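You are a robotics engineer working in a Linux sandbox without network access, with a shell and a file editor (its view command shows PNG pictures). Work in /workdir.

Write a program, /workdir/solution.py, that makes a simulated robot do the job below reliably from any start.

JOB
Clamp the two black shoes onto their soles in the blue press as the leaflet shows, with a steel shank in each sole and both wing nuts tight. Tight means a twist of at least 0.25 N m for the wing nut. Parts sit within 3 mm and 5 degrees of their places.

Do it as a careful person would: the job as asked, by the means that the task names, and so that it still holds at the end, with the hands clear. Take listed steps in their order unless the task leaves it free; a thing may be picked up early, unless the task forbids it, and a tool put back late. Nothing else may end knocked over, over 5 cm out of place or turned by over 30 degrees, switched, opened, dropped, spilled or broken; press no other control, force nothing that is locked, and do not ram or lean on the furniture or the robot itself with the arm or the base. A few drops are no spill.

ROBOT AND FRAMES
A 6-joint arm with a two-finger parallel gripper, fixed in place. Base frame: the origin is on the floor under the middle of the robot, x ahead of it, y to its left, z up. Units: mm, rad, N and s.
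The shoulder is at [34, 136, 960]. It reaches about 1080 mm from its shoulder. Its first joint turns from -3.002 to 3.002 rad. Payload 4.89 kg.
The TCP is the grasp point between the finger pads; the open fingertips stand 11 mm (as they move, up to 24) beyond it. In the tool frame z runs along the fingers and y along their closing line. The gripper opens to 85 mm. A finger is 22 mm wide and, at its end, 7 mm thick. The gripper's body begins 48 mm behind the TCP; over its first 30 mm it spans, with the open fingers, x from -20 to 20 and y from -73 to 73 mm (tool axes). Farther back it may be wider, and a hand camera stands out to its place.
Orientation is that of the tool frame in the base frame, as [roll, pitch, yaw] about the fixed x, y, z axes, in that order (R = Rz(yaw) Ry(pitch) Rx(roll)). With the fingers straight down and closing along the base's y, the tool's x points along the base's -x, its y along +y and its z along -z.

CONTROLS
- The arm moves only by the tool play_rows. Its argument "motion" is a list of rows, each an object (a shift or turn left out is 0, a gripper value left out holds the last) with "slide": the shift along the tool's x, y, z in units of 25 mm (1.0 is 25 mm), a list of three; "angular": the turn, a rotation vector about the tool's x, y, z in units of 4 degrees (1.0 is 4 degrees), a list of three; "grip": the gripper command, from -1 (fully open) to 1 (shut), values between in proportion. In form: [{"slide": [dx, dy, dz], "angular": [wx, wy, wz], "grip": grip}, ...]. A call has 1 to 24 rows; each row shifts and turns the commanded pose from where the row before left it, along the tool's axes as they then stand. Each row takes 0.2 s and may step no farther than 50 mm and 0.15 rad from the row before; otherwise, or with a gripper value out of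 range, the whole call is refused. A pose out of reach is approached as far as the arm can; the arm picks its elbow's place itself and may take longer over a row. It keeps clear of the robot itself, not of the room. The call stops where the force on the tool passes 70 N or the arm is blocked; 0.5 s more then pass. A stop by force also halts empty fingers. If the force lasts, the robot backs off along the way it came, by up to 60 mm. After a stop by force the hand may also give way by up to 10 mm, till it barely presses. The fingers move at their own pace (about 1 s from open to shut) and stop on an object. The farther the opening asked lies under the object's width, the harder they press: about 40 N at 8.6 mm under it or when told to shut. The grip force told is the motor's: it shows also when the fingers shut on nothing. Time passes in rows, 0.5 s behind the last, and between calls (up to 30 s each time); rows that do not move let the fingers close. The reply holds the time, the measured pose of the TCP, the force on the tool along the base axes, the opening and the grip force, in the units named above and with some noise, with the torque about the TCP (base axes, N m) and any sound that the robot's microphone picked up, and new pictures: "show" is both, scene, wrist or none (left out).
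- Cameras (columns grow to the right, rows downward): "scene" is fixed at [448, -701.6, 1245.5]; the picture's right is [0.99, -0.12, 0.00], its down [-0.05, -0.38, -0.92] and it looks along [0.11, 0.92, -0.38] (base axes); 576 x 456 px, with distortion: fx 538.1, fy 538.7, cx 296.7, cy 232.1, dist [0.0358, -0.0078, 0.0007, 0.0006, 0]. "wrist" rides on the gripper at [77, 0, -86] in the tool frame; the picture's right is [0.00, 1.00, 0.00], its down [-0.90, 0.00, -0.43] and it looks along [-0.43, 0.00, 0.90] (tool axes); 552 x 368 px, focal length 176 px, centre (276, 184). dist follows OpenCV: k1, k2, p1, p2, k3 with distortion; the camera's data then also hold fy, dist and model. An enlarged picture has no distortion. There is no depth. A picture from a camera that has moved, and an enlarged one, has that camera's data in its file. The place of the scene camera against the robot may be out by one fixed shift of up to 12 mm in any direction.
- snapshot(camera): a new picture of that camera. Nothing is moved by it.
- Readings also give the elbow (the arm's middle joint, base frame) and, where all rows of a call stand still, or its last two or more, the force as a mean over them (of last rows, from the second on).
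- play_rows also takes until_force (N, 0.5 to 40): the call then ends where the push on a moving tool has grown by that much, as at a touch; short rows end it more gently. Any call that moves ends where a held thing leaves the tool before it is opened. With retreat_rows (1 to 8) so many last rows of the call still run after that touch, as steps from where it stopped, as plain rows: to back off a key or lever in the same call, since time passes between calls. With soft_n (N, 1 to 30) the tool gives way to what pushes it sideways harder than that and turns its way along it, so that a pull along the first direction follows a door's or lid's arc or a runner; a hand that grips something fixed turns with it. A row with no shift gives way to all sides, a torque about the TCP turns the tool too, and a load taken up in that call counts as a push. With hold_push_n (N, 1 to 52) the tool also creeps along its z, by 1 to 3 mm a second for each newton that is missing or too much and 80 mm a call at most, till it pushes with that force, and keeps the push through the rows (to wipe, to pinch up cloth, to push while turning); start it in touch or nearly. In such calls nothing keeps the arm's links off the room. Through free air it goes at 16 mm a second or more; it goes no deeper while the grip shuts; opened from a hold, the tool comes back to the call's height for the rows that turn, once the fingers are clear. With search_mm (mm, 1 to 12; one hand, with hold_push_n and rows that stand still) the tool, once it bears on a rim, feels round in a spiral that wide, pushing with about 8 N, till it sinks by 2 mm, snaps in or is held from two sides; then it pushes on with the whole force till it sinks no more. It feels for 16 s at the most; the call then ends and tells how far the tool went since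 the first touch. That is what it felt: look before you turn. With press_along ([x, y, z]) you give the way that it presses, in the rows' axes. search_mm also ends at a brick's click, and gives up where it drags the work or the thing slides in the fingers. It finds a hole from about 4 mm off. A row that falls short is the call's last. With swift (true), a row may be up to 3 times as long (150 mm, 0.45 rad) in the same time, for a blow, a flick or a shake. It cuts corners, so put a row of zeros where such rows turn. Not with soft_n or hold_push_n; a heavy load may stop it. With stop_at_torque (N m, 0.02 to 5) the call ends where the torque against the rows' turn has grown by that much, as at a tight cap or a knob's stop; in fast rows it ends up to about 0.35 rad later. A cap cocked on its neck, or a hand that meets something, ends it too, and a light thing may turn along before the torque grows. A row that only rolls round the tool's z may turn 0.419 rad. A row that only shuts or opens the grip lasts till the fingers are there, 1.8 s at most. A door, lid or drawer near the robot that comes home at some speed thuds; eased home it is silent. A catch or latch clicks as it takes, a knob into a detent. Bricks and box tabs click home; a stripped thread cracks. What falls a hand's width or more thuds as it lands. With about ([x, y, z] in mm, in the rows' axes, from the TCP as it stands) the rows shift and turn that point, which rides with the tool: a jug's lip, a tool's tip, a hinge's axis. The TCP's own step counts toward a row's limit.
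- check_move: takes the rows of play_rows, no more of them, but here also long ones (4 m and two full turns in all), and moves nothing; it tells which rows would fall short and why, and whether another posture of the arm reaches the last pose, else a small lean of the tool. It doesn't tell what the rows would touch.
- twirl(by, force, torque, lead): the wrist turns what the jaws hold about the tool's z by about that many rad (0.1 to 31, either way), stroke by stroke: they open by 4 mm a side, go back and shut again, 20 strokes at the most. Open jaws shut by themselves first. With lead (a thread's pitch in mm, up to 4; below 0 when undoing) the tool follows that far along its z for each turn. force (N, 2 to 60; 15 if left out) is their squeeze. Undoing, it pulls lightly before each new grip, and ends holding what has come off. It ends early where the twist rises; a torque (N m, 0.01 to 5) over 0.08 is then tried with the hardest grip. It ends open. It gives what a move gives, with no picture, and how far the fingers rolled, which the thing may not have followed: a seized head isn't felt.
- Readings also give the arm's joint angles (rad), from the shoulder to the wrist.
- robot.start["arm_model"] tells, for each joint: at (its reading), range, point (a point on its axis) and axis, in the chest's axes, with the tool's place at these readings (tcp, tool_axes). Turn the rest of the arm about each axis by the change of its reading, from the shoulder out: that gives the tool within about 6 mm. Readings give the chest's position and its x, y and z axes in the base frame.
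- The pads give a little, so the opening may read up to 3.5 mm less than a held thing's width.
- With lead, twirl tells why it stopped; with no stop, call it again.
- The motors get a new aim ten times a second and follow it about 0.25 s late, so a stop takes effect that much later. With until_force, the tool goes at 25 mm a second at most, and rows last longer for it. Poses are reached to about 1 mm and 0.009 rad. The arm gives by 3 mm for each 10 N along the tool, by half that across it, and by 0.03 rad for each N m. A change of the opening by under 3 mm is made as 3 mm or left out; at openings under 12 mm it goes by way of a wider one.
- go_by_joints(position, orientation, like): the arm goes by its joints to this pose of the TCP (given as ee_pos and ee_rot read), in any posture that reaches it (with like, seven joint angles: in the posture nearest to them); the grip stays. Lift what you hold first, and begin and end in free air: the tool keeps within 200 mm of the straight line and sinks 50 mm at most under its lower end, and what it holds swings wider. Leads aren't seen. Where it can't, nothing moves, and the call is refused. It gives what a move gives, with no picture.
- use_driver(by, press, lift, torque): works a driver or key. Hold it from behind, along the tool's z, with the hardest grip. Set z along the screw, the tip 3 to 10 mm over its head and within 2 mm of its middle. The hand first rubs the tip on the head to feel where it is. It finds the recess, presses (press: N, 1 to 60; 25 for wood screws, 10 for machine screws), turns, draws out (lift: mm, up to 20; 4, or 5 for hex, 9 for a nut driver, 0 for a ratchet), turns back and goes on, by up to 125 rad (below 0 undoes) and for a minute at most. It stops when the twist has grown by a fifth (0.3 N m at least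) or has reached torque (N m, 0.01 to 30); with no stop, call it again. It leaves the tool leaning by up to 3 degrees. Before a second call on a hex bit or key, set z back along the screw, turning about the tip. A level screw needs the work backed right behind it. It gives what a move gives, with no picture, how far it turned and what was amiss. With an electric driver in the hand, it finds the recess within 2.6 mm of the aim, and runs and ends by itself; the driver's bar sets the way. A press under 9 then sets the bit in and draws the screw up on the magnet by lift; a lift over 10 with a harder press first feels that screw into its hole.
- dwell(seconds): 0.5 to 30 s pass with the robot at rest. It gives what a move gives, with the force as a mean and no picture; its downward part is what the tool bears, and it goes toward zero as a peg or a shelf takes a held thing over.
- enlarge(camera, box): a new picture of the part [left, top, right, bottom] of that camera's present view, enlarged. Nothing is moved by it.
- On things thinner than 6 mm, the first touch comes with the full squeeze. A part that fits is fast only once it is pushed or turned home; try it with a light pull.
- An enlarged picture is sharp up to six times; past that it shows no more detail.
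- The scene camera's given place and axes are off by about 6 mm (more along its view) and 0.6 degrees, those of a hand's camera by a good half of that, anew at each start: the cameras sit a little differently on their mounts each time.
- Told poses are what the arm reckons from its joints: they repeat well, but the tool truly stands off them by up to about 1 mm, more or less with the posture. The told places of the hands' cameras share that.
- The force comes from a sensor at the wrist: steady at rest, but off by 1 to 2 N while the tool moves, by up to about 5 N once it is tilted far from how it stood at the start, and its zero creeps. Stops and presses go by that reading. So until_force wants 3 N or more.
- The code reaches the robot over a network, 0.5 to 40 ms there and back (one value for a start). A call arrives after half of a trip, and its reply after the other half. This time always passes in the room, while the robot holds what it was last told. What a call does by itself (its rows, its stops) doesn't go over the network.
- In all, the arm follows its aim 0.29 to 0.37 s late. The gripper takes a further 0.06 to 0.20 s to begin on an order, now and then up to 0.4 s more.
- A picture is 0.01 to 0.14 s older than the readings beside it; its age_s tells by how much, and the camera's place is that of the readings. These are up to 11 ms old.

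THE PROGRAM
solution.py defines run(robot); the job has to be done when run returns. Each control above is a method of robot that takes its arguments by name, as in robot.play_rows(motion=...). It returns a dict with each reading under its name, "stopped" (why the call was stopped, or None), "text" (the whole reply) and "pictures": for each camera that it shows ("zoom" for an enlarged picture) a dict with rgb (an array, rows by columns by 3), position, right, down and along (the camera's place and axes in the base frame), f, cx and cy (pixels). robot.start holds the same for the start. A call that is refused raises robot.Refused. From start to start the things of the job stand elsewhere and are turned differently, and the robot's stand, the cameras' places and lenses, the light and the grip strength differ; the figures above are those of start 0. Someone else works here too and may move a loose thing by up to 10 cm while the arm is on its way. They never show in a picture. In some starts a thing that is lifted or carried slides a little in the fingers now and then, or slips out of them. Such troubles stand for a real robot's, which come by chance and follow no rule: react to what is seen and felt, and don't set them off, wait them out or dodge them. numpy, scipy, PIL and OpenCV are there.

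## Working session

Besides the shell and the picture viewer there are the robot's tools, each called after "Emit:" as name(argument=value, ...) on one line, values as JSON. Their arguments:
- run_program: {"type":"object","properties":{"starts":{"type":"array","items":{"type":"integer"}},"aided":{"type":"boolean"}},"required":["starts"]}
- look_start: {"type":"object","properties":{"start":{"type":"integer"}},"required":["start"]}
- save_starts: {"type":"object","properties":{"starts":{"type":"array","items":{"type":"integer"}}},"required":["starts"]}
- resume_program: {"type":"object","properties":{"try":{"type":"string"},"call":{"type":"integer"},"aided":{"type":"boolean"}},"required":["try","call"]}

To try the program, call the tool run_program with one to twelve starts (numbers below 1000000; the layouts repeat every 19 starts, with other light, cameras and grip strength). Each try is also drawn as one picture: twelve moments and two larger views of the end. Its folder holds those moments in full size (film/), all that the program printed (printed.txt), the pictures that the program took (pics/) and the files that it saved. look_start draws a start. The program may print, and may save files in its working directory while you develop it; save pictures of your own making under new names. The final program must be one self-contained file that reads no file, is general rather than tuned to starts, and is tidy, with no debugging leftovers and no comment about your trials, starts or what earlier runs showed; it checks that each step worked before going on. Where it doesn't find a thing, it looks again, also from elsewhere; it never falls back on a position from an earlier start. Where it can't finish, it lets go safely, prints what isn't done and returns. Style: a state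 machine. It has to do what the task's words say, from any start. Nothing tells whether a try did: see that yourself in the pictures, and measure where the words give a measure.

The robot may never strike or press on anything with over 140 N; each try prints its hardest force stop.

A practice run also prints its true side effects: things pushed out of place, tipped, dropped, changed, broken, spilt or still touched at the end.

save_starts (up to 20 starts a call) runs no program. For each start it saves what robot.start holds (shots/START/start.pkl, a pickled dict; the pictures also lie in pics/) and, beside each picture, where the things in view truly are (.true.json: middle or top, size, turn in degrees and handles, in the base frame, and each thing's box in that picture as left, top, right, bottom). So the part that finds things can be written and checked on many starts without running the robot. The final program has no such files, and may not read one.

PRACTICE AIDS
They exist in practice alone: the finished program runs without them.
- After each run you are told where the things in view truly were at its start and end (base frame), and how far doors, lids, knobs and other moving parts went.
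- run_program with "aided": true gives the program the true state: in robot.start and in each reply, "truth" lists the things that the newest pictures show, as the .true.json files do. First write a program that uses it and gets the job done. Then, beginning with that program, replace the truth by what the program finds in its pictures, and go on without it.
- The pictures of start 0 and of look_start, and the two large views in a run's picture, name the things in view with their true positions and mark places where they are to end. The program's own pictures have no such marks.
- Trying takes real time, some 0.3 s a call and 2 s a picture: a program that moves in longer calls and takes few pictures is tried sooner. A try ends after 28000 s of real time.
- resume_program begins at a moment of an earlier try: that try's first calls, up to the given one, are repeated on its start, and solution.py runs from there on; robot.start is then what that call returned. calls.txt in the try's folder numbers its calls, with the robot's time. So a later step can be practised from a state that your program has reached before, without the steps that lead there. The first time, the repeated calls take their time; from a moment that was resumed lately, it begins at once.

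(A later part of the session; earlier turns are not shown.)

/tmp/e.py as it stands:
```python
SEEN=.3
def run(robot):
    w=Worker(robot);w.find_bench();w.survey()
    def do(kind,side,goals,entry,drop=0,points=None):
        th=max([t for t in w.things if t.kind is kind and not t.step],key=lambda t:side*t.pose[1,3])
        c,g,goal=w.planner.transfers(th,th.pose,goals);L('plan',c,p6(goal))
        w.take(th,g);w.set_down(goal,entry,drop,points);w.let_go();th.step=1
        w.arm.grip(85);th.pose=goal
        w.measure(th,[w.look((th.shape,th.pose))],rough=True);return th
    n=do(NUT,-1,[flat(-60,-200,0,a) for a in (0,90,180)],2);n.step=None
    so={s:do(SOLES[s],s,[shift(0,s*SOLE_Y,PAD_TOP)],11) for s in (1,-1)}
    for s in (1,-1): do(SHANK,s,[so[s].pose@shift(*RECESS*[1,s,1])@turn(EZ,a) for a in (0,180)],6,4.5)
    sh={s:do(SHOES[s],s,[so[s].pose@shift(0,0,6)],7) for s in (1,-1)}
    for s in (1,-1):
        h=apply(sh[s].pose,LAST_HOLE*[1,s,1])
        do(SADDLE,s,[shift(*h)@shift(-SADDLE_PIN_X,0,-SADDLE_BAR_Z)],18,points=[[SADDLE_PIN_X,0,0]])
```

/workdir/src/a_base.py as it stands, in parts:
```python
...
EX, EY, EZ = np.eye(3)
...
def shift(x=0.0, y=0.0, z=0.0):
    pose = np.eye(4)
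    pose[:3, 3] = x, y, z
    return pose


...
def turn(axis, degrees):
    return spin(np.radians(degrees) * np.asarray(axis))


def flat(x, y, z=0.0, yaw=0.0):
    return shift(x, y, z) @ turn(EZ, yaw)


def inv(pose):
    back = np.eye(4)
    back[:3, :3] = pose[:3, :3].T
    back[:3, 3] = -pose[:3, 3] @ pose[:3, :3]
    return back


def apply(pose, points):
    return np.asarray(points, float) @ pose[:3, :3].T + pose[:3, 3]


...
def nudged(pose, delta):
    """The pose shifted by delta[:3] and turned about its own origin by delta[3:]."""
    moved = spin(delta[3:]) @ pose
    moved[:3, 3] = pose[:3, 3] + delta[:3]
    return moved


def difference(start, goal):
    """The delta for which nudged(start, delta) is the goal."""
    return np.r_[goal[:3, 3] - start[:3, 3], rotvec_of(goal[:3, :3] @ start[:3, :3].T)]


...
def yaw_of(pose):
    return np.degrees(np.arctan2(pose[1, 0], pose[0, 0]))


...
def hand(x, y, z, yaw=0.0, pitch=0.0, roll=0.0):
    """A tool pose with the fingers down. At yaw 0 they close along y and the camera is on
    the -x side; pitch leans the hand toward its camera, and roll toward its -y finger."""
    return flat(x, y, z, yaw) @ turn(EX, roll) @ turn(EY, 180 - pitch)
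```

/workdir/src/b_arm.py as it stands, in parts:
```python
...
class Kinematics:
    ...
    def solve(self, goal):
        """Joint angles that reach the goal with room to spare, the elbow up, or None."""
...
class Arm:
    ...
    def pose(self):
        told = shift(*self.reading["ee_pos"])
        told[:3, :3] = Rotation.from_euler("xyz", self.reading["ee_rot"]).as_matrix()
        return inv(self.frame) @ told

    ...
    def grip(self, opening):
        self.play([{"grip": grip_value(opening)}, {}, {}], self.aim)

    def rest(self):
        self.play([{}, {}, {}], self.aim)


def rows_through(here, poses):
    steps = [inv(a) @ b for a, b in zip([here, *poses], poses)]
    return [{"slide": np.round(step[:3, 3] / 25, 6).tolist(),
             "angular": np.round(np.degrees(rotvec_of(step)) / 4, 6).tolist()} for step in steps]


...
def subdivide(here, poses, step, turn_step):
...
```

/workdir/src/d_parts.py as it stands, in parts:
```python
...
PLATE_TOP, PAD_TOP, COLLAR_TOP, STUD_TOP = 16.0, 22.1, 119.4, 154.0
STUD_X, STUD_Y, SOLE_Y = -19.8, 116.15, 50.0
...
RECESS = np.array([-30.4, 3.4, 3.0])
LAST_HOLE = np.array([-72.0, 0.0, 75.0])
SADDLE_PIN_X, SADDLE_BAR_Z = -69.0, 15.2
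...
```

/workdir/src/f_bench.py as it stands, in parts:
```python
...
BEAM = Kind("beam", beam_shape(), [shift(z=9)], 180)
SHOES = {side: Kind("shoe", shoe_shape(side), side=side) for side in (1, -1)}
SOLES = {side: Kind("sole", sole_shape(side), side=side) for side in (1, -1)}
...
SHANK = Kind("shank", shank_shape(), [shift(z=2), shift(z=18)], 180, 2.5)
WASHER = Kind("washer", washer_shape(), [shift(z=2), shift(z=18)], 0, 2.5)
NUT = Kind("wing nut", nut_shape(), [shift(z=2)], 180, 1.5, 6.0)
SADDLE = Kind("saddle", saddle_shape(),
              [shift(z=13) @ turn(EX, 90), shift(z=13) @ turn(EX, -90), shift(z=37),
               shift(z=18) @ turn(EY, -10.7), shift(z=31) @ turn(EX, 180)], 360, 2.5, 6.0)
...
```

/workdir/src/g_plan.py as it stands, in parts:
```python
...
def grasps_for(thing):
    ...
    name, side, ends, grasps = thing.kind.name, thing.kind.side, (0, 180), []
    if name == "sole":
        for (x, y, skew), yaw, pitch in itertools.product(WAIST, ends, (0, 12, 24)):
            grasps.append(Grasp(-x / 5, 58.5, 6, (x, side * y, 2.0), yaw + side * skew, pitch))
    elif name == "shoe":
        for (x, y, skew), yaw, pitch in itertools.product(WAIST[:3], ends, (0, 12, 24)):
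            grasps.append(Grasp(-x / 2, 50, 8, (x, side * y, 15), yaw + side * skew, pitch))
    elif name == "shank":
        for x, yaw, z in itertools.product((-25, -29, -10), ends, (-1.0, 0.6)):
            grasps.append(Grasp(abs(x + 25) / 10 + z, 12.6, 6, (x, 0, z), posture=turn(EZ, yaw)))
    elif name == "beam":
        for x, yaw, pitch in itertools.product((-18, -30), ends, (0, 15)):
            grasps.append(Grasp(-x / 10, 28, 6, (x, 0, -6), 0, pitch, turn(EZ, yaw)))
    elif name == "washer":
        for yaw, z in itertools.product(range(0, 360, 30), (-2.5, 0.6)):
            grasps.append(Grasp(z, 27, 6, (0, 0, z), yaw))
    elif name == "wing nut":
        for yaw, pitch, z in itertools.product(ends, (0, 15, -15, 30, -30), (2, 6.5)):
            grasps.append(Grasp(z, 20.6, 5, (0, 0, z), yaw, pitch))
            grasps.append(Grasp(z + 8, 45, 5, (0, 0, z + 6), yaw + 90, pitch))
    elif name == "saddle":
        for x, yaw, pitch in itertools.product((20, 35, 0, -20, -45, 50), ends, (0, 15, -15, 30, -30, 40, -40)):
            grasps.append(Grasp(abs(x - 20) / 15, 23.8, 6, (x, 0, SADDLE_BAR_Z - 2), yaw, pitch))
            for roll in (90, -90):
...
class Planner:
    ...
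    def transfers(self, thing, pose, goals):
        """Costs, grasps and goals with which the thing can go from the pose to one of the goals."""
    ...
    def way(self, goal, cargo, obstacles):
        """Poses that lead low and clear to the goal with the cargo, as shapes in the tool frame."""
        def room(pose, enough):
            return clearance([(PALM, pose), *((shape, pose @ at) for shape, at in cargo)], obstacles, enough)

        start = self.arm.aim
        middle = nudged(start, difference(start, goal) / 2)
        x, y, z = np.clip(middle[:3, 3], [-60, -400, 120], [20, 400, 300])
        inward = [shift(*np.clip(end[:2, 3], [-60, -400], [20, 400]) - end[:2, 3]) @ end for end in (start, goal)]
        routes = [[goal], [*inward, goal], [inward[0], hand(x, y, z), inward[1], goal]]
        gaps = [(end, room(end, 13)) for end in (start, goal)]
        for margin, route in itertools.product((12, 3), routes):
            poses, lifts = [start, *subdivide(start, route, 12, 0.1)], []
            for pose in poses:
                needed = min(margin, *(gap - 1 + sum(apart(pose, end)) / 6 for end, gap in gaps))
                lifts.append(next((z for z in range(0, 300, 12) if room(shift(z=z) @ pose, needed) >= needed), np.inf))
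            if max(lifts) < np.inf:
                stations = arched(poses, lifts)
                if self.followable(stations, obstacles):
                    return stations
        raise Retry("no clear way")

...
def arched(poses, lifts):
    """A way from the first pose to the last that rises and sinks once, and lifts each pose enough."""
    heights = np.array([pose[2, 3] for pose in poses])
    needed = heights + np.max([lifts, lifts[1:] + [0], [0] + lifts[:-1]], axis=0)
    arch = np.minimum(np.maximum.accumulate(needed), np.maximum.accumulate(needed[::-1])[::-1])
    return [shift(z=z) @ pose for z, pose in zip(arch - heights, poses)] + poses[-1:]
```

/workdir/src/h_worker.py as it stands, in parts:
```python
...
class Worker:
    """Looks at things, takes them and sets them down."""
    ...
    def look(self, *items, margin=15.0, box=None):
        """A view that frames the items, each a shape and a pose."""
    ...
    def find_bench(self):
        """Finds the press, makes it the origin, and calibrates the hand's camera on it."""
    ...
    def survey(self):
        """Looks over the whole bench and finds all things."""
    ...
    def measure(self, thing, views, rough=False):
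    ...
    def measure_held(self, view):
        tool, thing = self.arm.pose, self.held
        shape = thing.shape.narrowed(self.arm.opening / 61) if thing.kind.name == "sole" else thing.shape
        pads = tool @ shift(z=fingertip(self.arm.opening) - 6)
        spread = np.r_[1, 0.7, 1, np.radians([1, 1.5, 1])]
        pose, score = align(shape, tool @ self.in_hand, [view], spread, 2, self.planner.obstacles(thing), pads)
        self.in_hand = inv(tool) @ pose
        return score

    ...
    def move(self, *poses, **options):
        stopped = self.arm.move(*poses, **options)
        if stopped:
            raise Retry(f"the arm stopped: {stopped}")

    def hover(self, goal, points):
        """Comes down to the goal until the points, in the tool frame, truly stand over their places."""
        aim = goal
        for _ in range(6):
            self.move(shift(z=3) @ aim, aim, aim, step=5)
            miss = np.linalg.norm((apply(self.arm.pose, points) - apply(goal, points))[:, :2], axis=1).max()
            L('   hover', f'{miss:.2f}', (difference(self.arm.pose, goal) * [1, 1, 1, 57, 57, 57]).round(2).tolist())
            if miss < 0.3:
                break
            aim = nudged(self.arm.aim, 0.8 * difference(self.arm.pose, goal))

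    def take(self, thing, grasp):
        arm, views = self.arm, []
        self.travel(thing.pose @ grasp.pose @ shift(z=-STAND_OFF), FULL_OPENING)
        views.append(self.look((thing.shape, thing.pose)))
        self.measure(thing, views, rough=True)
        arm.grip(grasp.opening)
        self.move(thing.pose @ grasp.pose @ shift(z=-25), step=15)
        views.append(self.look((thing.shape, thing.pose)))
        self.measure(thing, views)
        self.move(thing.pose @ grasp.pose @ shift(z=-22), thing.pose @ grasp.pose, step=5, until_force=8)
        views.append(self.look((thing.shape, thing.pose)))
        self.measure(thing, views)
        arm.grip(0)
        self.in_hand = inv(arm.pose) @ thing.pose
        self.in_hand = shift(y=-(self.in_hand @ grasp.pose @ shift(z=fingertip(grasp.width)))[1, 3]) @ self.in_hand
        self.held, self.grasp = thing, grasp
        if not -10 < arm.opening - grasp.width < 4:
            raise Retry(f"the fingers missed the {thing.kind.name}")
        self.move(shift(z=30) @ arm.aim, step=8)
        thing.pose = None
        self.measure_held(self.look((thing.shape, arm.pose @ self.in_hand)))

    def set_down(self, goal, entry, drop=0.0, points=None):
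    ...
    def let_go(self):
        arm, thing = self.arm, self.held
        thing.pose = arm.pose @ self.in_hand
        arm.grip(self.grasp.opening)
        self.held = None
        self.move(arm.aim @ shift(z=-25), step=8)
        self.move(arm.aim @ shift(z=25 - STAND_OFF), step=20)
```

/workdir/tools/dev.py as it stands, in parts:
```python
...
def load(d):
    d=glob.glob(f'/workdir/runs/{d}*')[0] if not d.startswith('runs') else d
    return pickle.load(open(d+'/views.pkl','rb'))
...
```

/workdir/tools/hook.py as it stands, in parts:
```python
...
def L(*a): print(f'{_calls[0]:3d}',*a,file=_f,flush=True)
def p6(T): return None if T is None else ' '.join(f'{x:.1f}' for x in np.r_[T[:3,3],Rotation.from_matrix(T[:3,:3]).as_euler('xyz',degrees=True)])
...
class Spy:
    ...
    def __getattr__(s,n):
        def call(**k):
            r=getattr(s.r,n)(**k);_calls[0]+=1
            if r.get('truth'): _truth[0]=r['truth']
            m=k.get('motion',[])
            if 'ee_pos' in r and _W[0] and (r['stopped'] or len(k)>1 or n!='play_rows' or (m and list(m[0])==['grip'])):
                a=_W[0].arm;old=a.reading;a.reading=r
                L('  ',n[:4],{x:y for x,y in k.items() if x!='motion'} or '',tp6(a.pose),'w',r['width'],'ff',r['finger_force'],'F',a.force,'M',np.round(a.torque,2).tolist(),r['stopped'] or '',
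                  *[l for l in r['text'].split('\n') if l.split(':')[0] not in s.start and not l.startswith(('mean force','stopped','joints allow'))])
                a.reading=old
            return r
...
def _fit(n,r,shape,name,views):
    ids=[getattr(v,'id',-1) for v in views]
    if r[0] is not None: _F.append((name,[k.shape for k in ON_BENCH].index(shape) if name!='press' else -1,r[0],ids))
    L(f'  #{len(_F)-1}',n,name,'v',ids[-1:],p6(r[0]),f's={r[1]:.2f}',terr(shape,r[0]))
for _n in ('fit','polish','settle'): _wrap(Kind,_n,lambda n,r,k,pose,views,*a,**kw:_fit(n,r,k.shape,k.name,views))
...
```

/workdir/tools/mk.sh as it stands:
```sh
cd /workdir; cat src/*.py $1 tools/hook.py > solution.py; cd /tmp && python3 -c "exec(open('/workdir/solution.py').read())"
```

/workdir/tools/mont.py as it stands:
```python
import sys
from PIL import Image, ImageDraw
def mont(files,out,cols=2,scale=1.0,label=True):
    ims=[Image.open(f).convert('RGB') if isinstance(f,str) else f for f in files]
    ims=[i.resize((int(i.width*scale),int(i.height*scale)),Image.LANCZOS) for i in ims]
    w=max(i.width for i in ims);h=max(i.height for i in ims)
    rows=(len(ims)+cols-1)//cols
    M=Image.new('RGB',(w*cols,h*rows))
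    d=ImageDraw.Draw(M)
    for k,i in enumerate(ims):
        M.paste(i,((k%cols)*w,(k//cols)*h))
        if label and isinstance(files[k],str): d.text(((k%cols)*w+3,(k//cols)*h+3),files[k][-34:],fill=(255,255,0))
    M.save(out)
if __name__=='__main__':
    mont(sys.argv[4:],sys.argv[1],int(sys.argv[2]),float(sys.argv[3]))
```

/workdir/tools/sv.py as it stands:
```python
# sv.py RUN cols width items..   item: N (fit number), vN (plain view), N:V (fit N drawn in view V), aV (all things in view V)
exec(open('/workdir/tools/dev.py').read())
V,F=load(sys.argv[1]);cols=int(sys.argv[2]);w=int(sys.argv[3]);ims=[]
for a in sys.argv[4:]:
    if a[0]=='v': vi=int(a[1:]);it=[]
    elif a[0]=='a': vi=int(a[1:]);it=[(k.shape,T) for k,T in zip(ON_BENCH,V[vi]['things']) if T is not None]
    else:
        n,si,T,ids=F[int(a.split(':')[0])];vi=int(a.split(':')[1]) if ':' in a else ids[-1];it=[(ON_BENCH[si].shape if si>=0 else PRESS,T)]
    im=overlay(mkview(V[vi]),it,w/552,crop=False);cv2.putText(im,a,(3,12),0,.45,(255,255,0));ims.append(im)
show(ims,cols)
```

```bash
cd /workdir && python3 - <<'E'
p='src/g_plan.py';s=open(p).read()
a=s.index('    arch = np.minimum')
s=s[:a]+'''    index = np.arange(len(poses))
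    top = np.sort(ConvexHull(np.r_[np.c_[index, needed], [[0, -999], [index[-1], -999]]]).vertices)[:-2]
    arch = np.interp(index, top, needed[top])
    return poses[:1] + [shift(z=z) @ pose for z, pose in zip(arch - heights, poses)] + poses[-1:]


def corners_of(poses):
    steps = np.array([difference(a, b) for a, b in zip(poses, poses[1:])])
    bends = np.abs(np.diff(steps, axis=0)).max(axis=1) > 0.005
    return [*itertools.compress(poses[1:], bends), poses[-1]]
'''
s=s.replace("                    return stations\n","                    return corners_of(stations)\n")
open(p,'w').write(s)
E
cat > /tmp/t.py <<'E'
exec(open('/workdir/tools/dev.py').read())
S=pickle.load(open('/workdir/survey.pkl','rb'))
for k,s in S.items():
    F=s['frame'];tr=s['truth']
    print(k,[(t['name'][:7],apply(inv(F),t['centre']).round(0).tolist(),round(t['yaw']-yaw_of(F)),t.get('tilt')) for t in tr if t['name'] in('leaflet','press saddle') ])
print({t['name'] for s in S.values() for t in s['truth']})
E
python3 /tmp/t.py; bash tools/mk.sh /tmp/e.py
```

```text
Traceback (most recent call last):
  File "/tmp/t.py", line 5, in <module>
    print(k,[(t['name'][:7],apply(inv(F),t['centre']).round(0).tolist(),round(t['yaw']-yaw_of(F)),t.get('tilt')) for t in tr if t['name'] in('leaflet','press saddle') ])
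                                                                                                                                ~^^^^^^^^
TypeError: tuple indices must be integers or slices, not str
```

Emit:
run_program(starts=[16], aided=true)

```text
start 16: the program ran to its end; ended at 208 s after 136 calls; force stops 0; side effects: none; picture: runs/015_start16/film.png
truly, at the start (base frame, mm): left gum cup sole middle [306.0, 581.0, 746.0], turned 45.0 degrees; left black shoe without sole middle [244.0, 678.0, 777.0], turned 44.0 degrees; press saddle middle [147.0, 751.0, 777.0], turned 53.0 degrees; steel shank middle [95.0, 560.0, 759.0], turned -45.0 degrees; press washer middle [155.0, 500.0, 759.0], turned -45.0 degrees; right gum cup sole middle [670.0, 217.0, 746.0], turned 45.0 degrees; right black shoe without sole middle [750.0, 139.0, 777.0], turned 44.0 degrees; press saddle middle [909.0, 128.0, 752.0], turned 31.0 degrees; steel shank middle [523.0, 110.0, 759.0], turned -45.0 degrees; press washer middle [583.0, 51.0, 759.0], turned -45.0 degrees; press beam middle [314.0, 474.0, 749.0], turned 45.0 degrees; wing nut middle [73.0, 512.0, 751.0], turned -57.0 degrees; wing nut middle [652.0, 137.0, 751.0], turned -135.0 degrees; right hardware board middle [570.0, 64.0, 752.0], turned -45.0 degrees; leaflet middle [603.0, 514.0, 873.0], turned -45.0 degrees
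truly, at the end (base frame, mm): left gum cup sole middle [407.0, 389.0, 768.0], turned 45.0 degrees; left black shoe without sole middle [244.0, 678.0, 777.0], turned 44.0 degrees; press saddle middle [147.0, 751.0, 777.0], turned 53.0 degrees; steel shank middle [95.0, 560.0, 759.0], turned -45.0 degrees; press washer middle [155.0, 500.0, 759.0], turned -45.0 degrees; right gum cup sole middle [478.0, 320.0, 768.0], turned 45.0 degrees; right black shoe without sole middle [750.0, 139.0, 777.0], turned 44.0 degrees; press saddle middle [909.0, 128.0, 752.0], turned 31.0 degrees; steel shank middle [523.0, 110.0, 759.0], turned -45.0 degrees; press washer middle [583.0, 51.0, 759.0], turned -45.0 degrees; press beam middle [314.0, 474.0, 749.0], turned 45.0 degrees; wing nut middle [73.0, 512.0, 751.0], turned -57.0 degrees; wing nut middle [542.0, 170.0, 751.0], turned -45.0 degrees; right hardware board middle [570.0, 64.0, 752.0], turned -45.0 degrees; leaflet middle [603.0, 514.0, 873.0], turned -45.0 degrees; left hardware board middle [142.0, 513.0, 752.0], turned -45.0 degrees
truly, parts that move: far heel flap of the upper turns from 110 (shut) to 0 (open) degrees: -0 at the start, -0 to -0 on the way, -0 at the end; heel end flap of the upper turns from 110 (shut) to 0 (open) degrees: -0 at the start, -0 to -0 on the way, -0 at the end
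                               ^^^^^^^^^^
AttributeError: 'NoneType' object has no attribute 'pose'
```

```bash
cd /workdir && tail -n +44 runs/015*/log.txt | cut -c1-150
```

```text
 71   #27 polish sole v [15] 64.9 257.6 0.2 -0.3 -0.1 -0.0 s=0.85 | err [-0.4  0.2  0.2] 0.1 tilt 0
 71   #28 settle sole v [15] 64.8 257.7 0.4 0.0 -0.0 -0.0 s=0.86 | err [-0.5  0.2  0.3] 0.0 tilt 0
 72    play  11.1 260.3 92.6 -0.7 -12.4 4.6 w 70.6 ff 0.1 F [0.5 0.7 0.2] M [-0.1, 0.11, 0.03] 
 75   #29 settle sole v [16] 64.7 257.7 0.3 0.0 -0.0 0.0 s=0.85 | err [-0.6  0.2  0.3] 0.1 tilt 0
 76    play {'until_force': 8} 26.5 260.1 23.7 -0.2 -12.3 4.5 w 70.6 ff 0.1 F [0.1 1.7 0. ] M [-0.24, 0.01, 0.0] 
 78   #30 settle sole v [17] 64.7 257.6 0.4 0.0 -0.0 -0.0 s=0.84 | err [-0.6  0.2  0.4] 0.1 tilt 0
 79    play  26.6 260.5 25.0 -0.2 -12.3 4.4 w 49.5 ff 37.1 F [-0.7  1.3  1.8] M [-0.16, -0.42, 0.0] 
 82   #31 held -0.6 -0.2 0.2 -1.7 0.6 -1.8 | sole v [18] 64.9 259.8 30.1 1.0 0.5 1.9 s=0.78 | err [-1.7  0.8  2.1] 0.0 tilt 0
 85   #32 held -0.6 -0.5 0.1 -2.3 0.7 -1.5 | sole v [19] 0.3 49.9 40.7 0.5 -0.1 -0.1 s=0.78 | err [-1.1  0.2  1.6] -0.1 tilt 1
 86    hover 0.68 [-0.16, 0.14, 0.18, -0.1, 0.05, 0.18]
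 87    hover 0.63 [-0.02, 0.14, 0.08, -0.1, 0.05, 0.18]
 88    hover 0.88 [-0.02, 0.0, -0.52, -0.04, 0.05, -0.32]
 89    hover 0.31 [0.05, -0.07, -0.12, -0.04, -0.0, 0.14]
 90    hover 0.50 [0.12, 0.14, 0.28, -0.04, -0.0, 0.14]
 91    hover 1.05 [0.19, 0.07, -0.02, -0.04, -0.06, -0.38]
 93   #33 held -0.6 -0.5 0.1 -2.4 0.6 -1.5 | sole v [20] -0.3 50.3 35.1 0.1 0.1 0.4 s=0.77 | err [-0.9 -0.1  2. ] 0.4 tilt 2
 94    play {'until_force': 4} -38.8 52.8 47.9 -1.9 -12.6 3.4 w 49.5 ff 37.6 F [0.  1.7 0.9] M [-0.22, 0.12, -0.01] stopped in row 8: the force on the
 96   #34 held -0.6 -0.5 0.2 -2.4 0.6 -1.5 | sole v [21] -0.2 50.2 24.5 0.1 0.1 0.4 s=0.76 | err [-1.5  0.6  1.5] 0.5 tilt 2
 97    play  -38.9 52.8 47.9 -2.4 -12.6 3.4 w 69.8 ff 0.1 F [-0.   1.4  0.5] M [-0.18, 0.04, 0.0] 
100    play  -53.9 55.0 116.0 -2.4 -12.7 3.4 w 85.0 ff 0.1 F [ 0.7  1.5 -0.3] M [-0.17, 0.07, 0.0] 
102   #35 polish sole v [22] 0.2 49.8 22.5 0.2 0.1 -0.2 s=0.83 | err [-0.5 -0.6  0.5] -0.1 tilt 0
102   #36 settle sole v [22] 0.2 49.7 22.4 0.0 0.0 -0.2 s=0.83 | err [-0.4 -0.6  0.4] -0.1 tilt 0
102 plan 12.262812935476484 0.0 -50.0 22.1 0.0 0.0 0.0
102 TAKE sole 64.2 -257.6 -0.2 0.9 -0.3 0.0 tool 26.0 -260.4 22.8 0.9 -12.2 -4.7 w 58.5 cpu 40
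105   #37 polish sole v [23] 63.9 -257.7 0.5 0.7 -0.1 -0.0 s=0.83 | err [-0.7  0.8  0.4] 0.1 tilt 0
105   #38 settle sole v [23] 63.8 -257.7 0.7 0.0 -0.0 0.1 s=0.83 | err [-0.7  0.9  0.6] 0.1 tilt 0
106    play  10.4 -260.3 90.3 1.0 -12.2 -4.9 w 69.8 ff 0.1 F [ 0.4  1.4 -0.1] M [-0.11, 0.09, 0.01] 
109   #39 settle sole v [24] 63.7 -257.9 0.5 0.0 -0.0 0.0 s=0.81 | err [-0.9  0.7  0.5] 0.1 tilt 0
110    play {'until_force': 8} 26.0 -260.6 23.5 -0.0 -11.8 -4.6 w 69.8 ff 0.1 F [0.3 1.3 0.1] M [-0.16, 0.06, 0.02] 
112   #40 settle sole v [25] 63.8 -257.9 0.4 0.0 -0.0 0.0 s=0.81 | err [-0.8  0.6  0.3] 0.1 tilt 0
113    play  25.7 -260.6 25.2 -0.0 -11.8 -4.5 w 49.9 ff 32.4 F [-0.2  1.6  1.9] M [-0.2, 0.24, 0.04] 
116   #41 held -0.6 0.0 0.5 1.0 0.2 1.7 | sole v [26] 64.8 -259.1 30.1 -0.4 0.0 -1.9 s=0.78 | err [-1.2 -0.5  2. ] 0.2 tilt 0
119   #42 held -0.6 0.1 0.3 1.4 0.3 1.7 | sole v [27] 0.2 -50.6 41.3 -0.3 -0.1 -0.3 s=0.78 | err [-1.   0.   2.3] -0.2 tilt 1
120    hover 0.78 [-0.24, 0.49, 0.78, -0.18, -0.09, -0.22]
121    hover 0.82 [0.11, 0.13, -0.52, 0.12, 0.29, 0.24]
122    hover 0.82 [0.11, 0.13, -0.02, 0.12, 0.29, 0.24]
123    hover 0.48 [-0.03, 0.27, 0.28, -0.19, -0.32, -0.22]
124    hover 1.53 [0.4, -0.72, 0.28, 0.12, 0.18, -0.27]
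125    hover 0.79 [-0.1, 0.06, -0.52, 0.11, 0.07, 0.24]
127   #43 held -0.6 0.1 0.4 1.4 0.3 1.7 | sole v [28] 0.1 -50.3 35.6 -0.1 -0.1 -0.2 s=0.78 | err [-1.8 -0.4  1.6] -0.2 tilt 1
128    play {'until_force': 4} -38.9 -52.7 48.1 0.9 -12.4 -3.0 w 49.9 ff 32.1 F [0.9 1.5 0.8] M [-0.2, 0.21, 0.0] stopped in row 7: the force on the t
130   #44 held -0.6 0.2 0.4 1.4 0.4 1.7 | sole v [29] 1.0 -50.2 24.5 -0.3 0.1 -0.2 s=0.77 | err [-1.  -0.3  1.5] -0.2 tilt 1
131    play  -37.8 -52.7 48.1 1.3 -12.2 -3.1 w 70.6 ff 0.1 F [-0.   1.1  0.2] M [-0.16, -0.02, 0.0] 
134    play  -53.0 -52.6 116.4 1.3 -12.3 -3.0 w 85.0 ff 0.0 F [0.  1.3 0.1] M [-0.19, -0.05, -0.02] 
136   #45 polish sole v [30] 1.0 -49.8 22.7 0.2 0.1 0.3 s=0.83 | err [-0.9  0.   0.6] 0.4 tilt 0
136   #46 settle sole v [30] 1.1 -49.8 22.5 0.0 0.0 0.3 s=0.83 | err [-0.9  0.   0.5] 0.4 tilt 0
136 plan inf None
136 Traceback (most recent call last):
  File "solution.py", line 1369, in run
    try: _run(Spy(robot))
         ~~~~^^^^^^^^^^^^
  File "solution.py", line 1294, in run
    for s in (1,-1): do(SHANK,s,[so[s].pose@shift(*RECESS*[1,s,1])@turn(EZ,a) for a in (0,180)],6,4.5)
                     ~~^^^^^^^^^^^^^^^^^^^^^^^^^^^^^^^^^^^^^^^^^^^^^^^^^^^^^^^^^^^^^^^^^^^^^^^^^^^^^^^
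  File "solution.py", line 1289, in do
    w.take(th,g);w.set_down(goal,entry,drop,points);w.let_go();th.step=1
    ~~~~~~^^^^^^
  File "solution.py", line 1359, in _t
    L('TAKE',thing.kind.name,p6(thing.pose),'tool',tp6(thing.pose@grasp.pose),'w',grasp.width,f'cpu {time.process_time()-_t0:.0f}');return _tk(w,thing
                                                                  ^^^^^^^^^^
AttributeError: 'NoneType' object has no attribute 'pose'

136 cpu 43
```

```bash
cd /workdir && cp /tmp/e.py /tmp/e1.py && cat > /tmp/e.py <<'E'
def run(robot):
    w=Worker(robot);w.find_bench();a=w.arm
    G=hand(-20,116,230)
    a.move(G);a.rest()
    a.SCATTER=a.SCATTER*1;R=[]
    def go(*poses,**k):
        st=list(subdivide(a.aim,poses,k.pop('step',45),.14));a.reading=robot.play_rows(motion=rows_through(a.aim,st),**k);a.aim=st[-1]
    def rep(tag):
        e=difference(a.aim,a.pose)*[1,1,1,57.3,57.3,57.3];q=np.degrees(a.angles-a.kinematics.solve(a.frame@a.aim))
        L(tag,e.round(2).tolist(),q.round(2).tolist())
    for name,d in (('A',[3,3,5,.02,.02,.02]),('B',[-3,-3,5,-.02,-.02,-.02]),('C',[10,10,15,.06,.06,.06])):
        for i in range(4):
            H=nudged(G,np.array([.2,.2,0,.002,.002,.002])*i)
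            go(nudged(H,np.array(d)),nudged(H,np.array(d)),H,H);rep(name)
    go(H,H,H,H,H,H,H,H);rep('rest')
    for i in range(4):
        d=np.array([3,3,5,.02,.02,.02]);H=nudged(G,np.array([.2,.2,0,.002,.002,.002])*i)
        go(*[nudged(H,d*k) for k in (1,1,-.6,-.6,.4,.4,-.3,-.3,.2,.2,-.12,-.12,0,0)]);rep('osc')
    for i in range(10):
        go(shift(z=-1)@a.aim);rep('down')
    for i in range(10):
        go(a.aim@turn(EZ,.1));rep('yaw')
E
bash tools/mk.sh /tmp/e.py
```

```text
(no output)
```

Emit:
run_program(starts=[16], aided=true)

```text
start 16: the program ran to its end; ended at 76 s after 52 calls; force stops 0; side effects: none; picture: runs/016_start16/film.png
truly, at the start (base frame, mm): left gum cup sole middle [306.0, 581.0, 746.0], turned 45.0 degrees; left black shoe without sole middle [244.0, 678.0, 777.0], turned 44.0 degrees; press saddle middle [147.0, 751.0, 777.0], turned 53.0 degrees; steel shank middle [95.0, 560.0, 759.0], turned -45.0 degrees; press washer middle [155.0, 500.0, 759.0], turned -45.0 degrees; right gum cup sole middle [670.0, 217.0, 746.0], turned 45.0 degrees; right black shoe without sole middle [750.0, 139.0, 777.0], turned 44.0 degrees; press saddle middle [909.0, 128.0, 752.0], turned 31.0 degrees; steel shank middle [523.0, 110.0, 759.0], turned -45.0 degrees; press washer middle [583.0, 51.0, 759.0], turned -45.0 degrees; press beam middle [314.0, 474.0, 749.0], turned 45.0 degrees; wing nut middle [73.0, 512.0, 751.0], turned -57.0 degrees; wing nut middle [652.0, 137.0, 751.0], turned -135.0 degrees; right hardware board middle [570.0, 64.0, 752.0], turned -45.0 degrees; leaflet middle [603.0, 514.0, 873.0], turned -45.0 degrees
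truly, at the end (base frame, mm): left gum cup sole middle [306.0, 581.0, 746.0], turned 45.0 degrees; left black shoe without sole middle [244.0, 678.0, 777.0], turned 44.0 degrees; press saddle middle [147.0, 751.0, 777.0], turned 53.0 degrees; steel shank middle [95.0, 560.0, 759.0], turned -45.0 degrees; press washer middle [155.0, 500.0, 759.0], turned -45.0 degrees; right gum cup sole middle [670.0, 217.0, 746.0], turned 45.0 degrees; right black shoe without sole middle [750.0, 139.0, 777.0], turned 44.0 degrees; press saddle middle [909.0, 128.0, 752.0], turned 31.0 degrees; steel shank middle [523.0, 110.0, 759.0], turned -45.0 degrees; press washer middle [583.0, 51.0, 759.0], turned -45.0 degrees; press beam middle [314.0, 474.0, 749.0], turned 45.0 degrees; wing nut middle [73.0, 512.0, 751.0], turned -57.0 degrees; wing nut middle [652.0, 137.0, 751.0], turned -135.0 degrees; leaflet middle [603.0, 514.0, 873.0], turned -45.0 degrees; left hardware board middle [142.0, 513.0, 752.0], turned -45.0 degrees; left saddle rest middle [148.0, 752.0, 766.0], turned 53.0 degrees
```

```bash
cd /workdir && cat runs/016*/log.txt | cut -c1-150
```

```text
 16 A [-0.03, -0.52, -0.01, 0.09, -0.11, 0.25] [-0.06, -0.03, 0.0, 0.07, 0.15, -0.1, -0.33]
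 17 A [-0.09, -0.15, -0.21, 0.21, -0.11, 0.02] [-0.14, 0.01, 0.0, 0.07, 0.2, -0.16, -0.07]
 18 A [-0.36, -0.14, -0.21, 0.15, -0.23, -0.09] [-0.12, -0.06, 0.0, 0.18, 0.26, -0.17, -0.05]
 19 A [0.29, -0.2, 0.19, -0.02, -0.17, -0.09] [0.02, -0.01, 0.0, 0.01, 0.14, 0.05, 0.1]
 20 B [-0.31, -0.24, -0.41, 0.09, 0.0, 0.08] [-0.06, 0.08, 0.0, 0.07, 0.04, -0.1, -0.1]
 21 B [-0.44, -0.51, 0.09, 0.21, 0.0, -0.03] [-0.14, 0.01, 0.0, 0.07, 0.09, -0.16, -0.07]
 22 B [0.28, -0.21, -0.81, 0.09, 0.0, 0.14] [-0.0, 0.12, 0.0, 0.07, 0.26, -0.06, -0.16]
 23 B [0.08, -0.55, -0.51, -0.26, 0.23, 0.03] [0.14, 0.28, 0.0, -0.22, -0.15, 0.22, 0.1]
 24 C [-0.17, -0.24, 0.29, 0.02, -0.17, -0.03] [-0.06, -0.03, 0.0, 0.07, 0.21, 0.02, -0.04]
 25 C [-0.3, -0.22, -0.21, 0.21, -0.11, -0.03] [-0.14, 0.01, 0.0, 0.18, 0.2, -0.16, -0.07]
 26 C [-0.0, -0.21, -0.01, -0.02, -0.17, -0.03] [-0.0, 0.06, 0.0, 0.01, 0.14, -0.0, 0.07]
 27 C [0.22, 0.15, 0.09, -0.03, 0.17, -0.09] [0.02, 0.16, 0.0, -0.22, -0.15, 0.05, 0.1]
 28 rest [0.22, 0.15, 0.09, -0.03, 0.17, -0.09] [0.02, 0.16, 0.0, -0.22, -0.15, 0.05, 0.1]
 29 osc [-0.45, -0.38, -0.51, -0.21, -0.29, -0.26] [0.06, -0.03, 0.0, 0.24, 0.44, 0.19, 0.36]
 30 osc [-0.16, -0.37, -0.51, -0.21, -0.23, -0.26] [0.09, 0.01, 0.0, 0.18, 0.49, 0.24, 0.33]
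 31 osc [-0.43, -0.5, -0.41, -0.02, 0.17, -0.09] [-0.0, 0.12, 0.0, -0.11, -0.14, -0.0, -0.05]
 32 osc [-0.34, 0.01, -0.31, 0.15, -0.23, 0.08] [-0.09, -0.01, 0.0, 0.12, 0.31, -0.07, -0.19]
 33 down [0.01, 0.08, 0.09, 0.15, -0.23, 0.08] [-0.09, -0.02, 0.0, 0.09, 0.27, -0.07, -0.19]
 34 down [-0.06, 0.01, -0.41, 0.15, -0.17, 0.08] [-0.09, -0.08, 0.0, 0.11, 0.34, -0.18, -0.19]
 35 down [-0.13, -0.2, -0.31, 0.15, -0.17, 0.08] [-0.09, -0.03, 0.0, 0.13, 0.24, -0.07, -0.19]
 36 down [0.01, -0.2, -0.21, 0.15, -0.17, 0.08] [-0.09, 0.02, 0.0, 0.15, 0.32, -0.18, -0.19]
 37 down [-0.27, 0.08, -0.31, 0.15, -0.17, 0.08] [-0.09, -0.04, 0.0, 0.12, 0.33, -0.07, -0.19]
 38 down [-0.27, -0.06, -0.51, 0.15, -0.17, 0.08] [-0.09, -0.05, 0.0, 0.14, 0.29, -0.07, -0.19]
 39 down [-0.06, -0.13, -0.41, 0.15, -0.17, 0.08] [-0.09, 0.0, 0.0, 0.16, 0.36, -0.07, -0.19]
 40 down [-0.13, -0.06, -0.41, 0.15, -0.17, 0.08] [-0.09, -0.06, 0.0, 0.19, 0.26, -0.07, -0.19]
 41 down [-0.06, -0.13, -0.21, 0.15, -0.23, 0.08] [-0.09, -0.02, 0.0, 0.15, 0.34, -0.07, -0.19]
 42 down [-0.13, -0.2, -0.41, 0.15, -0.23, 0.08] [-0.09, 0.03, 0.0, 0.18, 0.35, -0.07, -0.19]
 43 yaw [-0.2, -0.27, -0.41, 0.15, -0.23, 0.18] [-0.09, 0.03, 0.0, 0.18, 0.35, -0.07, -0.29]
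 44 yaw [-0.2, -0.27, -0.51, 0.15, -0.23, 0.28] [-0.09, 0.03, 0.0, 0.18, 0.35, -0.07, -0.39]
 45 yaw [-0.2, -0.27, -0.41, 0.15, -0.23, 0.04] [-0.09, 0.03, 0.0, 0.18, 0.35, -0.18, 0.03]
 46 yaw [-0.2, -0.27, -0.41, 0.15, -0.23, 0.02] [-0.09, 0.03, 0.0, 0.18, 0.35, -0.18, -0.07]
 47 yaw [-0.2, -0.27, -0.41, 0.15, -0.23, 0.12] [-0.09, 0.03, 0.0, 0.18, 0.35, -0.18, -0.17]
 48 yaw [-0.2, -0.27, -0.41, 0.15, -0.23, 0.22] [-0.09, 0.03, 0.0, 0.18, 0.35, -0.18, -0.27]
 49 yaw [-0.2, -0.27, -0.41, 0.15, -0.23, 0.32] [-0.09, 0.03, 0.0, 0.18, 0.35, -0.18, -0.37]
 50 yaw [-0.2, -0.27, -0.41, 0.15, -0.23, -0.09] [-0.09, 0.03, 0.0, 0.18, 0.35, -0.18, -0.01]
 51 yaw [-0.2, -0.27, -0.41, 0.15, -0.23, 0.01] [-0.09, 0.03, 0.0, 0.18, 0.35, -0.18, -0.11]
 52 yaw [-0.2, -0.27, -0.41, 0.15, -0.24, 0.11] [-0.09, 0.03, 0.0, 0.18, 0.35, -0.18, -0.21]
 52 cpu 4
```

```bash
cd /workdir && python3 - <<'E'
p='src/h_worker.py';s=open(p).read()
a=s.index('        aim = goal\n');b=s.index('    def take(self')
s=s[:a]+'''        for allowed in np.linspace(0.2, 0.5, 8) * (1 + np.ptp(points, axis=0).max() / 400):
            self.move(nudged(goal, np.r_[1, 1, 4, [0.012] * 3]), goal, goal)
            if np.linalg.norm((apply(self.arm.pose, points) - apply(goal, points))[:, :2], axis=1).max() < allowed:
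                break

'''+s[b:]
s=s.replace("np.radians([1, 1.5, 1])]","np.radians([0.2, 1.5, 1])]")
open(p,'w').write(s)
p='tools/hook.py';s=open(p).read()
s=s.replace("    L(f'  #{len(_F)-1}',n,name","    if n!='polish' or r[1]<.6: L(f'  #{len(_F)-1}',n,name").replace("r['stopped'] or '',","(r['stopped'] or '').replace('the force on the tool changed by','dF')[:90],")
open(p,'w').write(s)
E
cat > /tmp/e.py <<'E'
SEEN=.3
def run(robot):
    w=Worker(robot);w.find_bench();w.survey();arm=w.arm
    def do(kind,side,goals,entry,drop=0,points=None,stay=False):
        th=max([t for t in w.things if t.kind is kind and not t.step],key=lambda t:side*t.pose[1,3])
        c,g,goal=w.planner.transfers(th,th.pose,[shift(z=drop)@g for g in goals]);L('plan',c,p6(goal));goal=shift(z=-drop)@goal
        w.take(th,g);w.set_down(goal,entry,drop,points);th.step=1
        if stay: return th
        w.let_go()
        w.arm.grip(85);th.pose=goal
        w.measure(th,[w.look((th.shape,th.pose))],rough=True);return th
    n=do(NUT,-1,[flat(-60,-200,0,a) for a in (0,90,180)],2);n.step=None
    so={s:do(SOLES[s],s,[shift(0,s*SOLE_Y,PAD_TOP)],11) for s in (1,-1)}
    for s in (1,-1): do(SHANK,s,[so[s].pose@shift(*RECESS*[1,s,1])@turn(EZ,a) for a in (0,180)],6,4.5)
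    sh={s:do(SHOES[s],s,[so[s].pose@shift(0,0,6)],7) for s in (1,-1)}
    for s in (1,-1):
        h=apply(sh[s].pose,LAST_HOLE*[1,s,1])
        try: do(SADDLE,s,[shift(*h)@shift(-SADDLE_PIN_X,0,-SADDLE_BAR_Z)],18,points=[[SADDLE_PIN_X,0,0]])
        except Exception: L(traceback.format_exc()[-200:])
    do(BEAM,1,[flat(STUD_X,0,COLLAR_TOP+9,a) for a in (90,-90)],STUD_TOP-COLLAR_TOP+1)
    for s in (1,-1): do(WASHER,s,[flat(STUD_X,s*STUD_Y,COLLAR_TOP+18,a) for a in range(0,360,30)],18,4)
E
bash tools/mk.sh /tmp/e.py
```

```text
(no output)
```

Emit:
run_program(starts=[16], aided=true)

```text
start 16: the program ran to its end; ended at 210 s after 139 calls; force stops 0; side effects: steel shank l is still touched; picture: runs/017_start16/film.png
truly, at the start (base frame, mm): left gum cup sole middle [306.0, 581.0, 746.0], turned 45.0 degrees; left black shoe without sole middle [244.0, 678.0, 777.0], turned 44.0 degrees; press saddle middle [147.0, 751.0, 777.0], turned 53.0 degrees; steel shank middle [95.0, 560.0, 759.0], turned -45.0 degrees; press washer middle [155.0, 500.0, 759.0], turned -45.0 degrees; right gum cup sole middle [670.0, 217.0, 746.0], turned 45.0 degrees; right black shoe without sole middle [750.0, 139.0, 777.0], turned 44.0 degrees; press saddle middle [909.0, 128.0, 752.0], turned 31.0 degrees; steel shank middle [523.0, 110.0, 759.0], turned -45.0 degrees; press washer middle [583.0, 51.0, 759.0], turned -45.0 degrees; press beam middle [314.0, 474.0, 749.0], turned 45.0 degrees; wing nut middle [73.0, 512.0, 751.0], turned -57.0 degrees; wing nut middle [652.0, 137.0, 751.0], turned -135.0 degrees; right hardware board middle [570.0, 64.0, 752.0], turned -45.0 degrees; leaflet middle [603.0, 514.0, 873.0], turned -45.0 degrees
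truly, at the end (base frame, mm): left gum cup sole middle [408.0, 388.0, 768.0], turned 45.0 degrees; left black shoe without sole middle [244.0, 678.0, 777.0], turned 44.0 degrees; press saddle middle [147.0, 751.0, 777.0], turned 53.0 degrees; steel shank middle [96.0, 561.0, 759.0], turned -43.0 degrees; press washer middle [155.0, 500.0, 759.0], turned -45.0 degrees; right gum cup sole middle [478.0, 320.0, 768.0], turned 45.0 degrees; right black shoe without sole middle [750.0, 139.0, 777.0], turned 44.0 degrees; press saddle middle [909.0, 128.0, 752.0], turned 31.0 degrees; steel shank middle [523.0, 110.0, 759.0], turned -45.0 degrees; press washer middle [583.0, 51.0, 759.0], turned -45.0 degrees; press beam middle [314.0, 474.0, 749.0], turned 45.0 degrees; wing nut middle [73.0, 512.0, 751.0], turned -57.0 degrees; wing nut middle [542.0, 170.0, 751.0], turned -45.0 degrees; left hardware board middle [142.0, 513.0, 752.0], turned -45.0 degrees; left saddle rest middle [148.0, 752.0, 766.0], turned 53.0 degrees
truly, parts that move: far heel flap of the upper turns from 110 (shut) to 0 (open) degrees: -0 at the start, -0 to -0 on the way, -0 at the end; heel end flap of the upper turns from 110 (shut) to 0 (open) degrees: -0 at the start, -0 to -0 on the way, -0 at the end
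e Retry(f"the fingers missed the {thing.kind.name}")
<run_path>.Retry: the fingers missed the shank
```

```bash
cd /workdir && sed -n '/TAKE shank/,$p' runs/017*/log.txt | grep -v 'ff 0.[01] F.*\] $' | cut -c1-150
```

```text
128 TAKE shank -99.3 391.1 19.2 0.5 0.1 89.9 tool -99.1 366.1 44.3 0.5 0.1 89.9 w 12.6 cpu 37
131   #48 settle shank v [31] -99.1 390.9 18.2 0.0 0.0 90.0 s=0.90 | err [-0.3 -0.8  0.4] 0.1 tilt 0
135   #49 settle shank v [32] -99.0 390.7 18.3 -0.0 0.0 90.0 s=0.88 | err [-0.2 -0.9  0.6] 0.1 tilt 0
138   #50 settle shank v [33] -99.1 390.9 18.3 -0.0 0.0 90.0 s=0.88 | err [-0.3 -0.7  0.5] 0.0 tilt 0
139    play  -99.3 365.6 44.4 0.1 0.0 90.2 w 0.0 ff 28.6 F [-0.9  0.8  3. ] M [-0.18, -0.05, 0.03] 
139 RETRY the fingers missed the shank
139 Traceback (most recent call last):
  File "solution.py", line 1370, in run
    try: _run(Spy(robot))
         ~~~~^^^^^^^^^^^^
  File "solution.py", line 1292, in run
    for s in (1,-1): do(SHANK,s,[so[s].pose@shift(*RECESS*[1,s,1])@turn(EZ,a) for a in (0,180)],6,4.5)
                     ~~^^^^^^^^^^^^^^^^^^^^^^^^^^^^^^^^^^^^^^^^^^^^^^^^^^^^^^^^^^^^^^^^^^^^^^^^^^^^^^^
  File "solution.py", line 1285, in do
    w.take(th,g);w.set_down(goal,entry,drop,points);th.step=1
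    ~~~~~~^^^^^^
  File "solution.py", line 1360, in _t
    L('TAKE',thing.kind.name,p6(thing.pose),'tool',tp6(thing.pose@grasp.pose),'w',grasp.width,f'cpu {time.process_time()-_t0:.0f}');return _tk(w,thing
                                                                                                                                           ~~~^^^^^^^^
  File "solution.py", line 1258, in take
    raise Retry(f"the fingers missed the {thing.kind.name}")
<run_path>.Retry: the fingers missed the shank

139 cpu 38
```

```bash
cd /workdir && python3 tools/sv.py 017 2 600 48 50; sed -i 's/ends, (-1.0, 0.6)):/ends, (-1.5, 0.3)):/; s|Grasp(abs(x + 25) / 10 + z, 12.6|Grasp(abs(x + 25) / 10 + 30 * (z > 0), 12.6|; s/(-2.5, 0.6)):/(-2.5, 0.3)):/; s/Grasp(z, 27, 6/Grasp(30 * (z > 0), 27, 6/' src/g_plan.py; sed -i 's/,6,4.5)/,6,5)/' /tmp/e.py; bash tools/mk.sh /tmp/e.py
```

```text
(no output)
```

View /workdir/v/a.png

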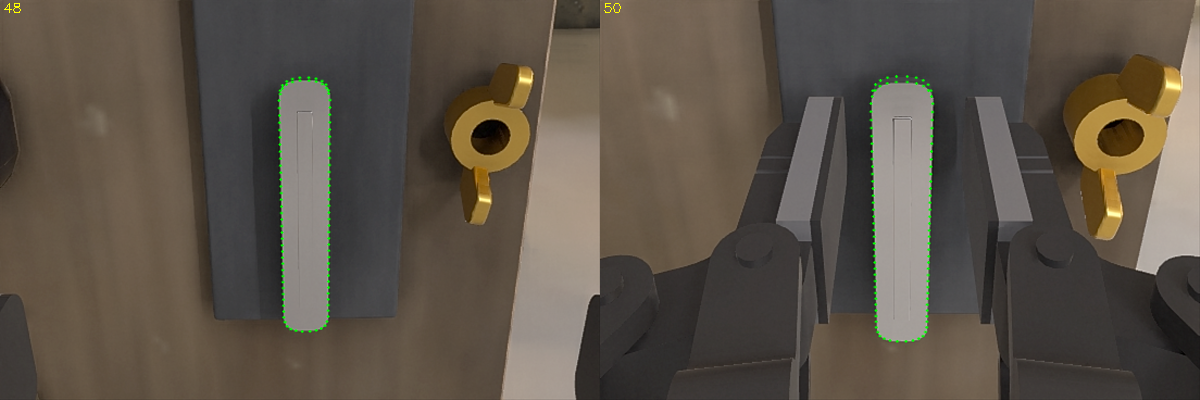

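Emit:
run_program(starts=[16], aided=true)

```text
start 16: the program ran to its end; ended at 535 s after 391 calls; force stops 0; side effects: none; picture: runs/018_start16/film.png
truly, at the start (base frame, mm): left gum cup sole middle [306.0, 581.0, 746.0], turned 45.0 degrees; left black shoe without sole middle [244.0, 678.0, 777.0], turned 44.0 degrees; press saddle middle [147.0, 751.0, 777.0], turned 53.0 degrees; steel shank middle [95.0, 560.0, 759.0], turned -45.0 degrees; press washer middle [155.0, 500.0, 759.0], turned -45.0 degrees; right gum cup sole middle [670.0, 217.0, 746.0], turned 45.0 degrees; right black shoe without sole middle [750.0, 139.0, 777.0], turned 44.0 degrees; press saddle middle [909.0, 128.0, 752.0], turned 31.0 degrees; steel shank middle [523.0, 110.0, 759.0], turned -45.0 degrees; press washer middle [583.0, 51.0, 759.0], turned -45.0 degrees; press beam middle [314.0, 474.0, 749.0], turned 45.0 degrees; wing nut middle [73.0, 512.0, 751.0], turned -57.0 degrees; wing nut middle [652.0, 137.0, 751.0], turned -135.0 degrees; right hardware board middle [570.0, 64.0, 752.0], turned -45.0 degrees; leaflet middle [603.0, 514.0, 873.0], turned -45.0 degrees
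truly, at the end (base frame, mm): left gum cup sole middle [408.0, 389.0, 768.0], turned 45.0 degrees; left black shoe without sole middle [407.0, 389.0, 807.0], turned 46.0 degrees; press saddle middle [406.0, 389.0, 829.0], turned 46.0 degrees; press washer middle [346.0, 422.0, 880.0], turned -67.0 degrees; right gum cup sole middle [478.0, 319.0, 768.0], turned 45.0 degrees; right black shoe without sole middle [478.0, 319.0, 808.0], turned 45.0 degrees; press saddle middle [909.0, 128.0, 752.0], turned 31.0 degrees; press washer middle [510.0, 258.0, 879.0], turned -8.0 degrees; press beam middle [428.0, 339.0, 869.0], turned -45.0 degrees; wing nut middle [73.0, 512.0, 751.0], turned -57.0 degrees; wing nut middle [542.0, 170.0, 751.0], turned 135.0 degrees; leaflet middle [603.0, 514.0, 873.0], turned -45.0 degrees; right hardware board middle [570.0, 64.0, 752.0], turned -45.0 degrees; right saddle rest middle [782.0, 60.0, 766.0], turned 45.0 degrees
truly, parts that move: far heel flap of the upper turns from 110 (shut) to 0 (open) degrees: -0 at the start, -0 to -0 on the way, -0 at the end; heel end flap of the upper turns from 110 (shut) to 0 (open) degrees: -0 at the start, -0 to -0 on the way, -0 at the end
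```

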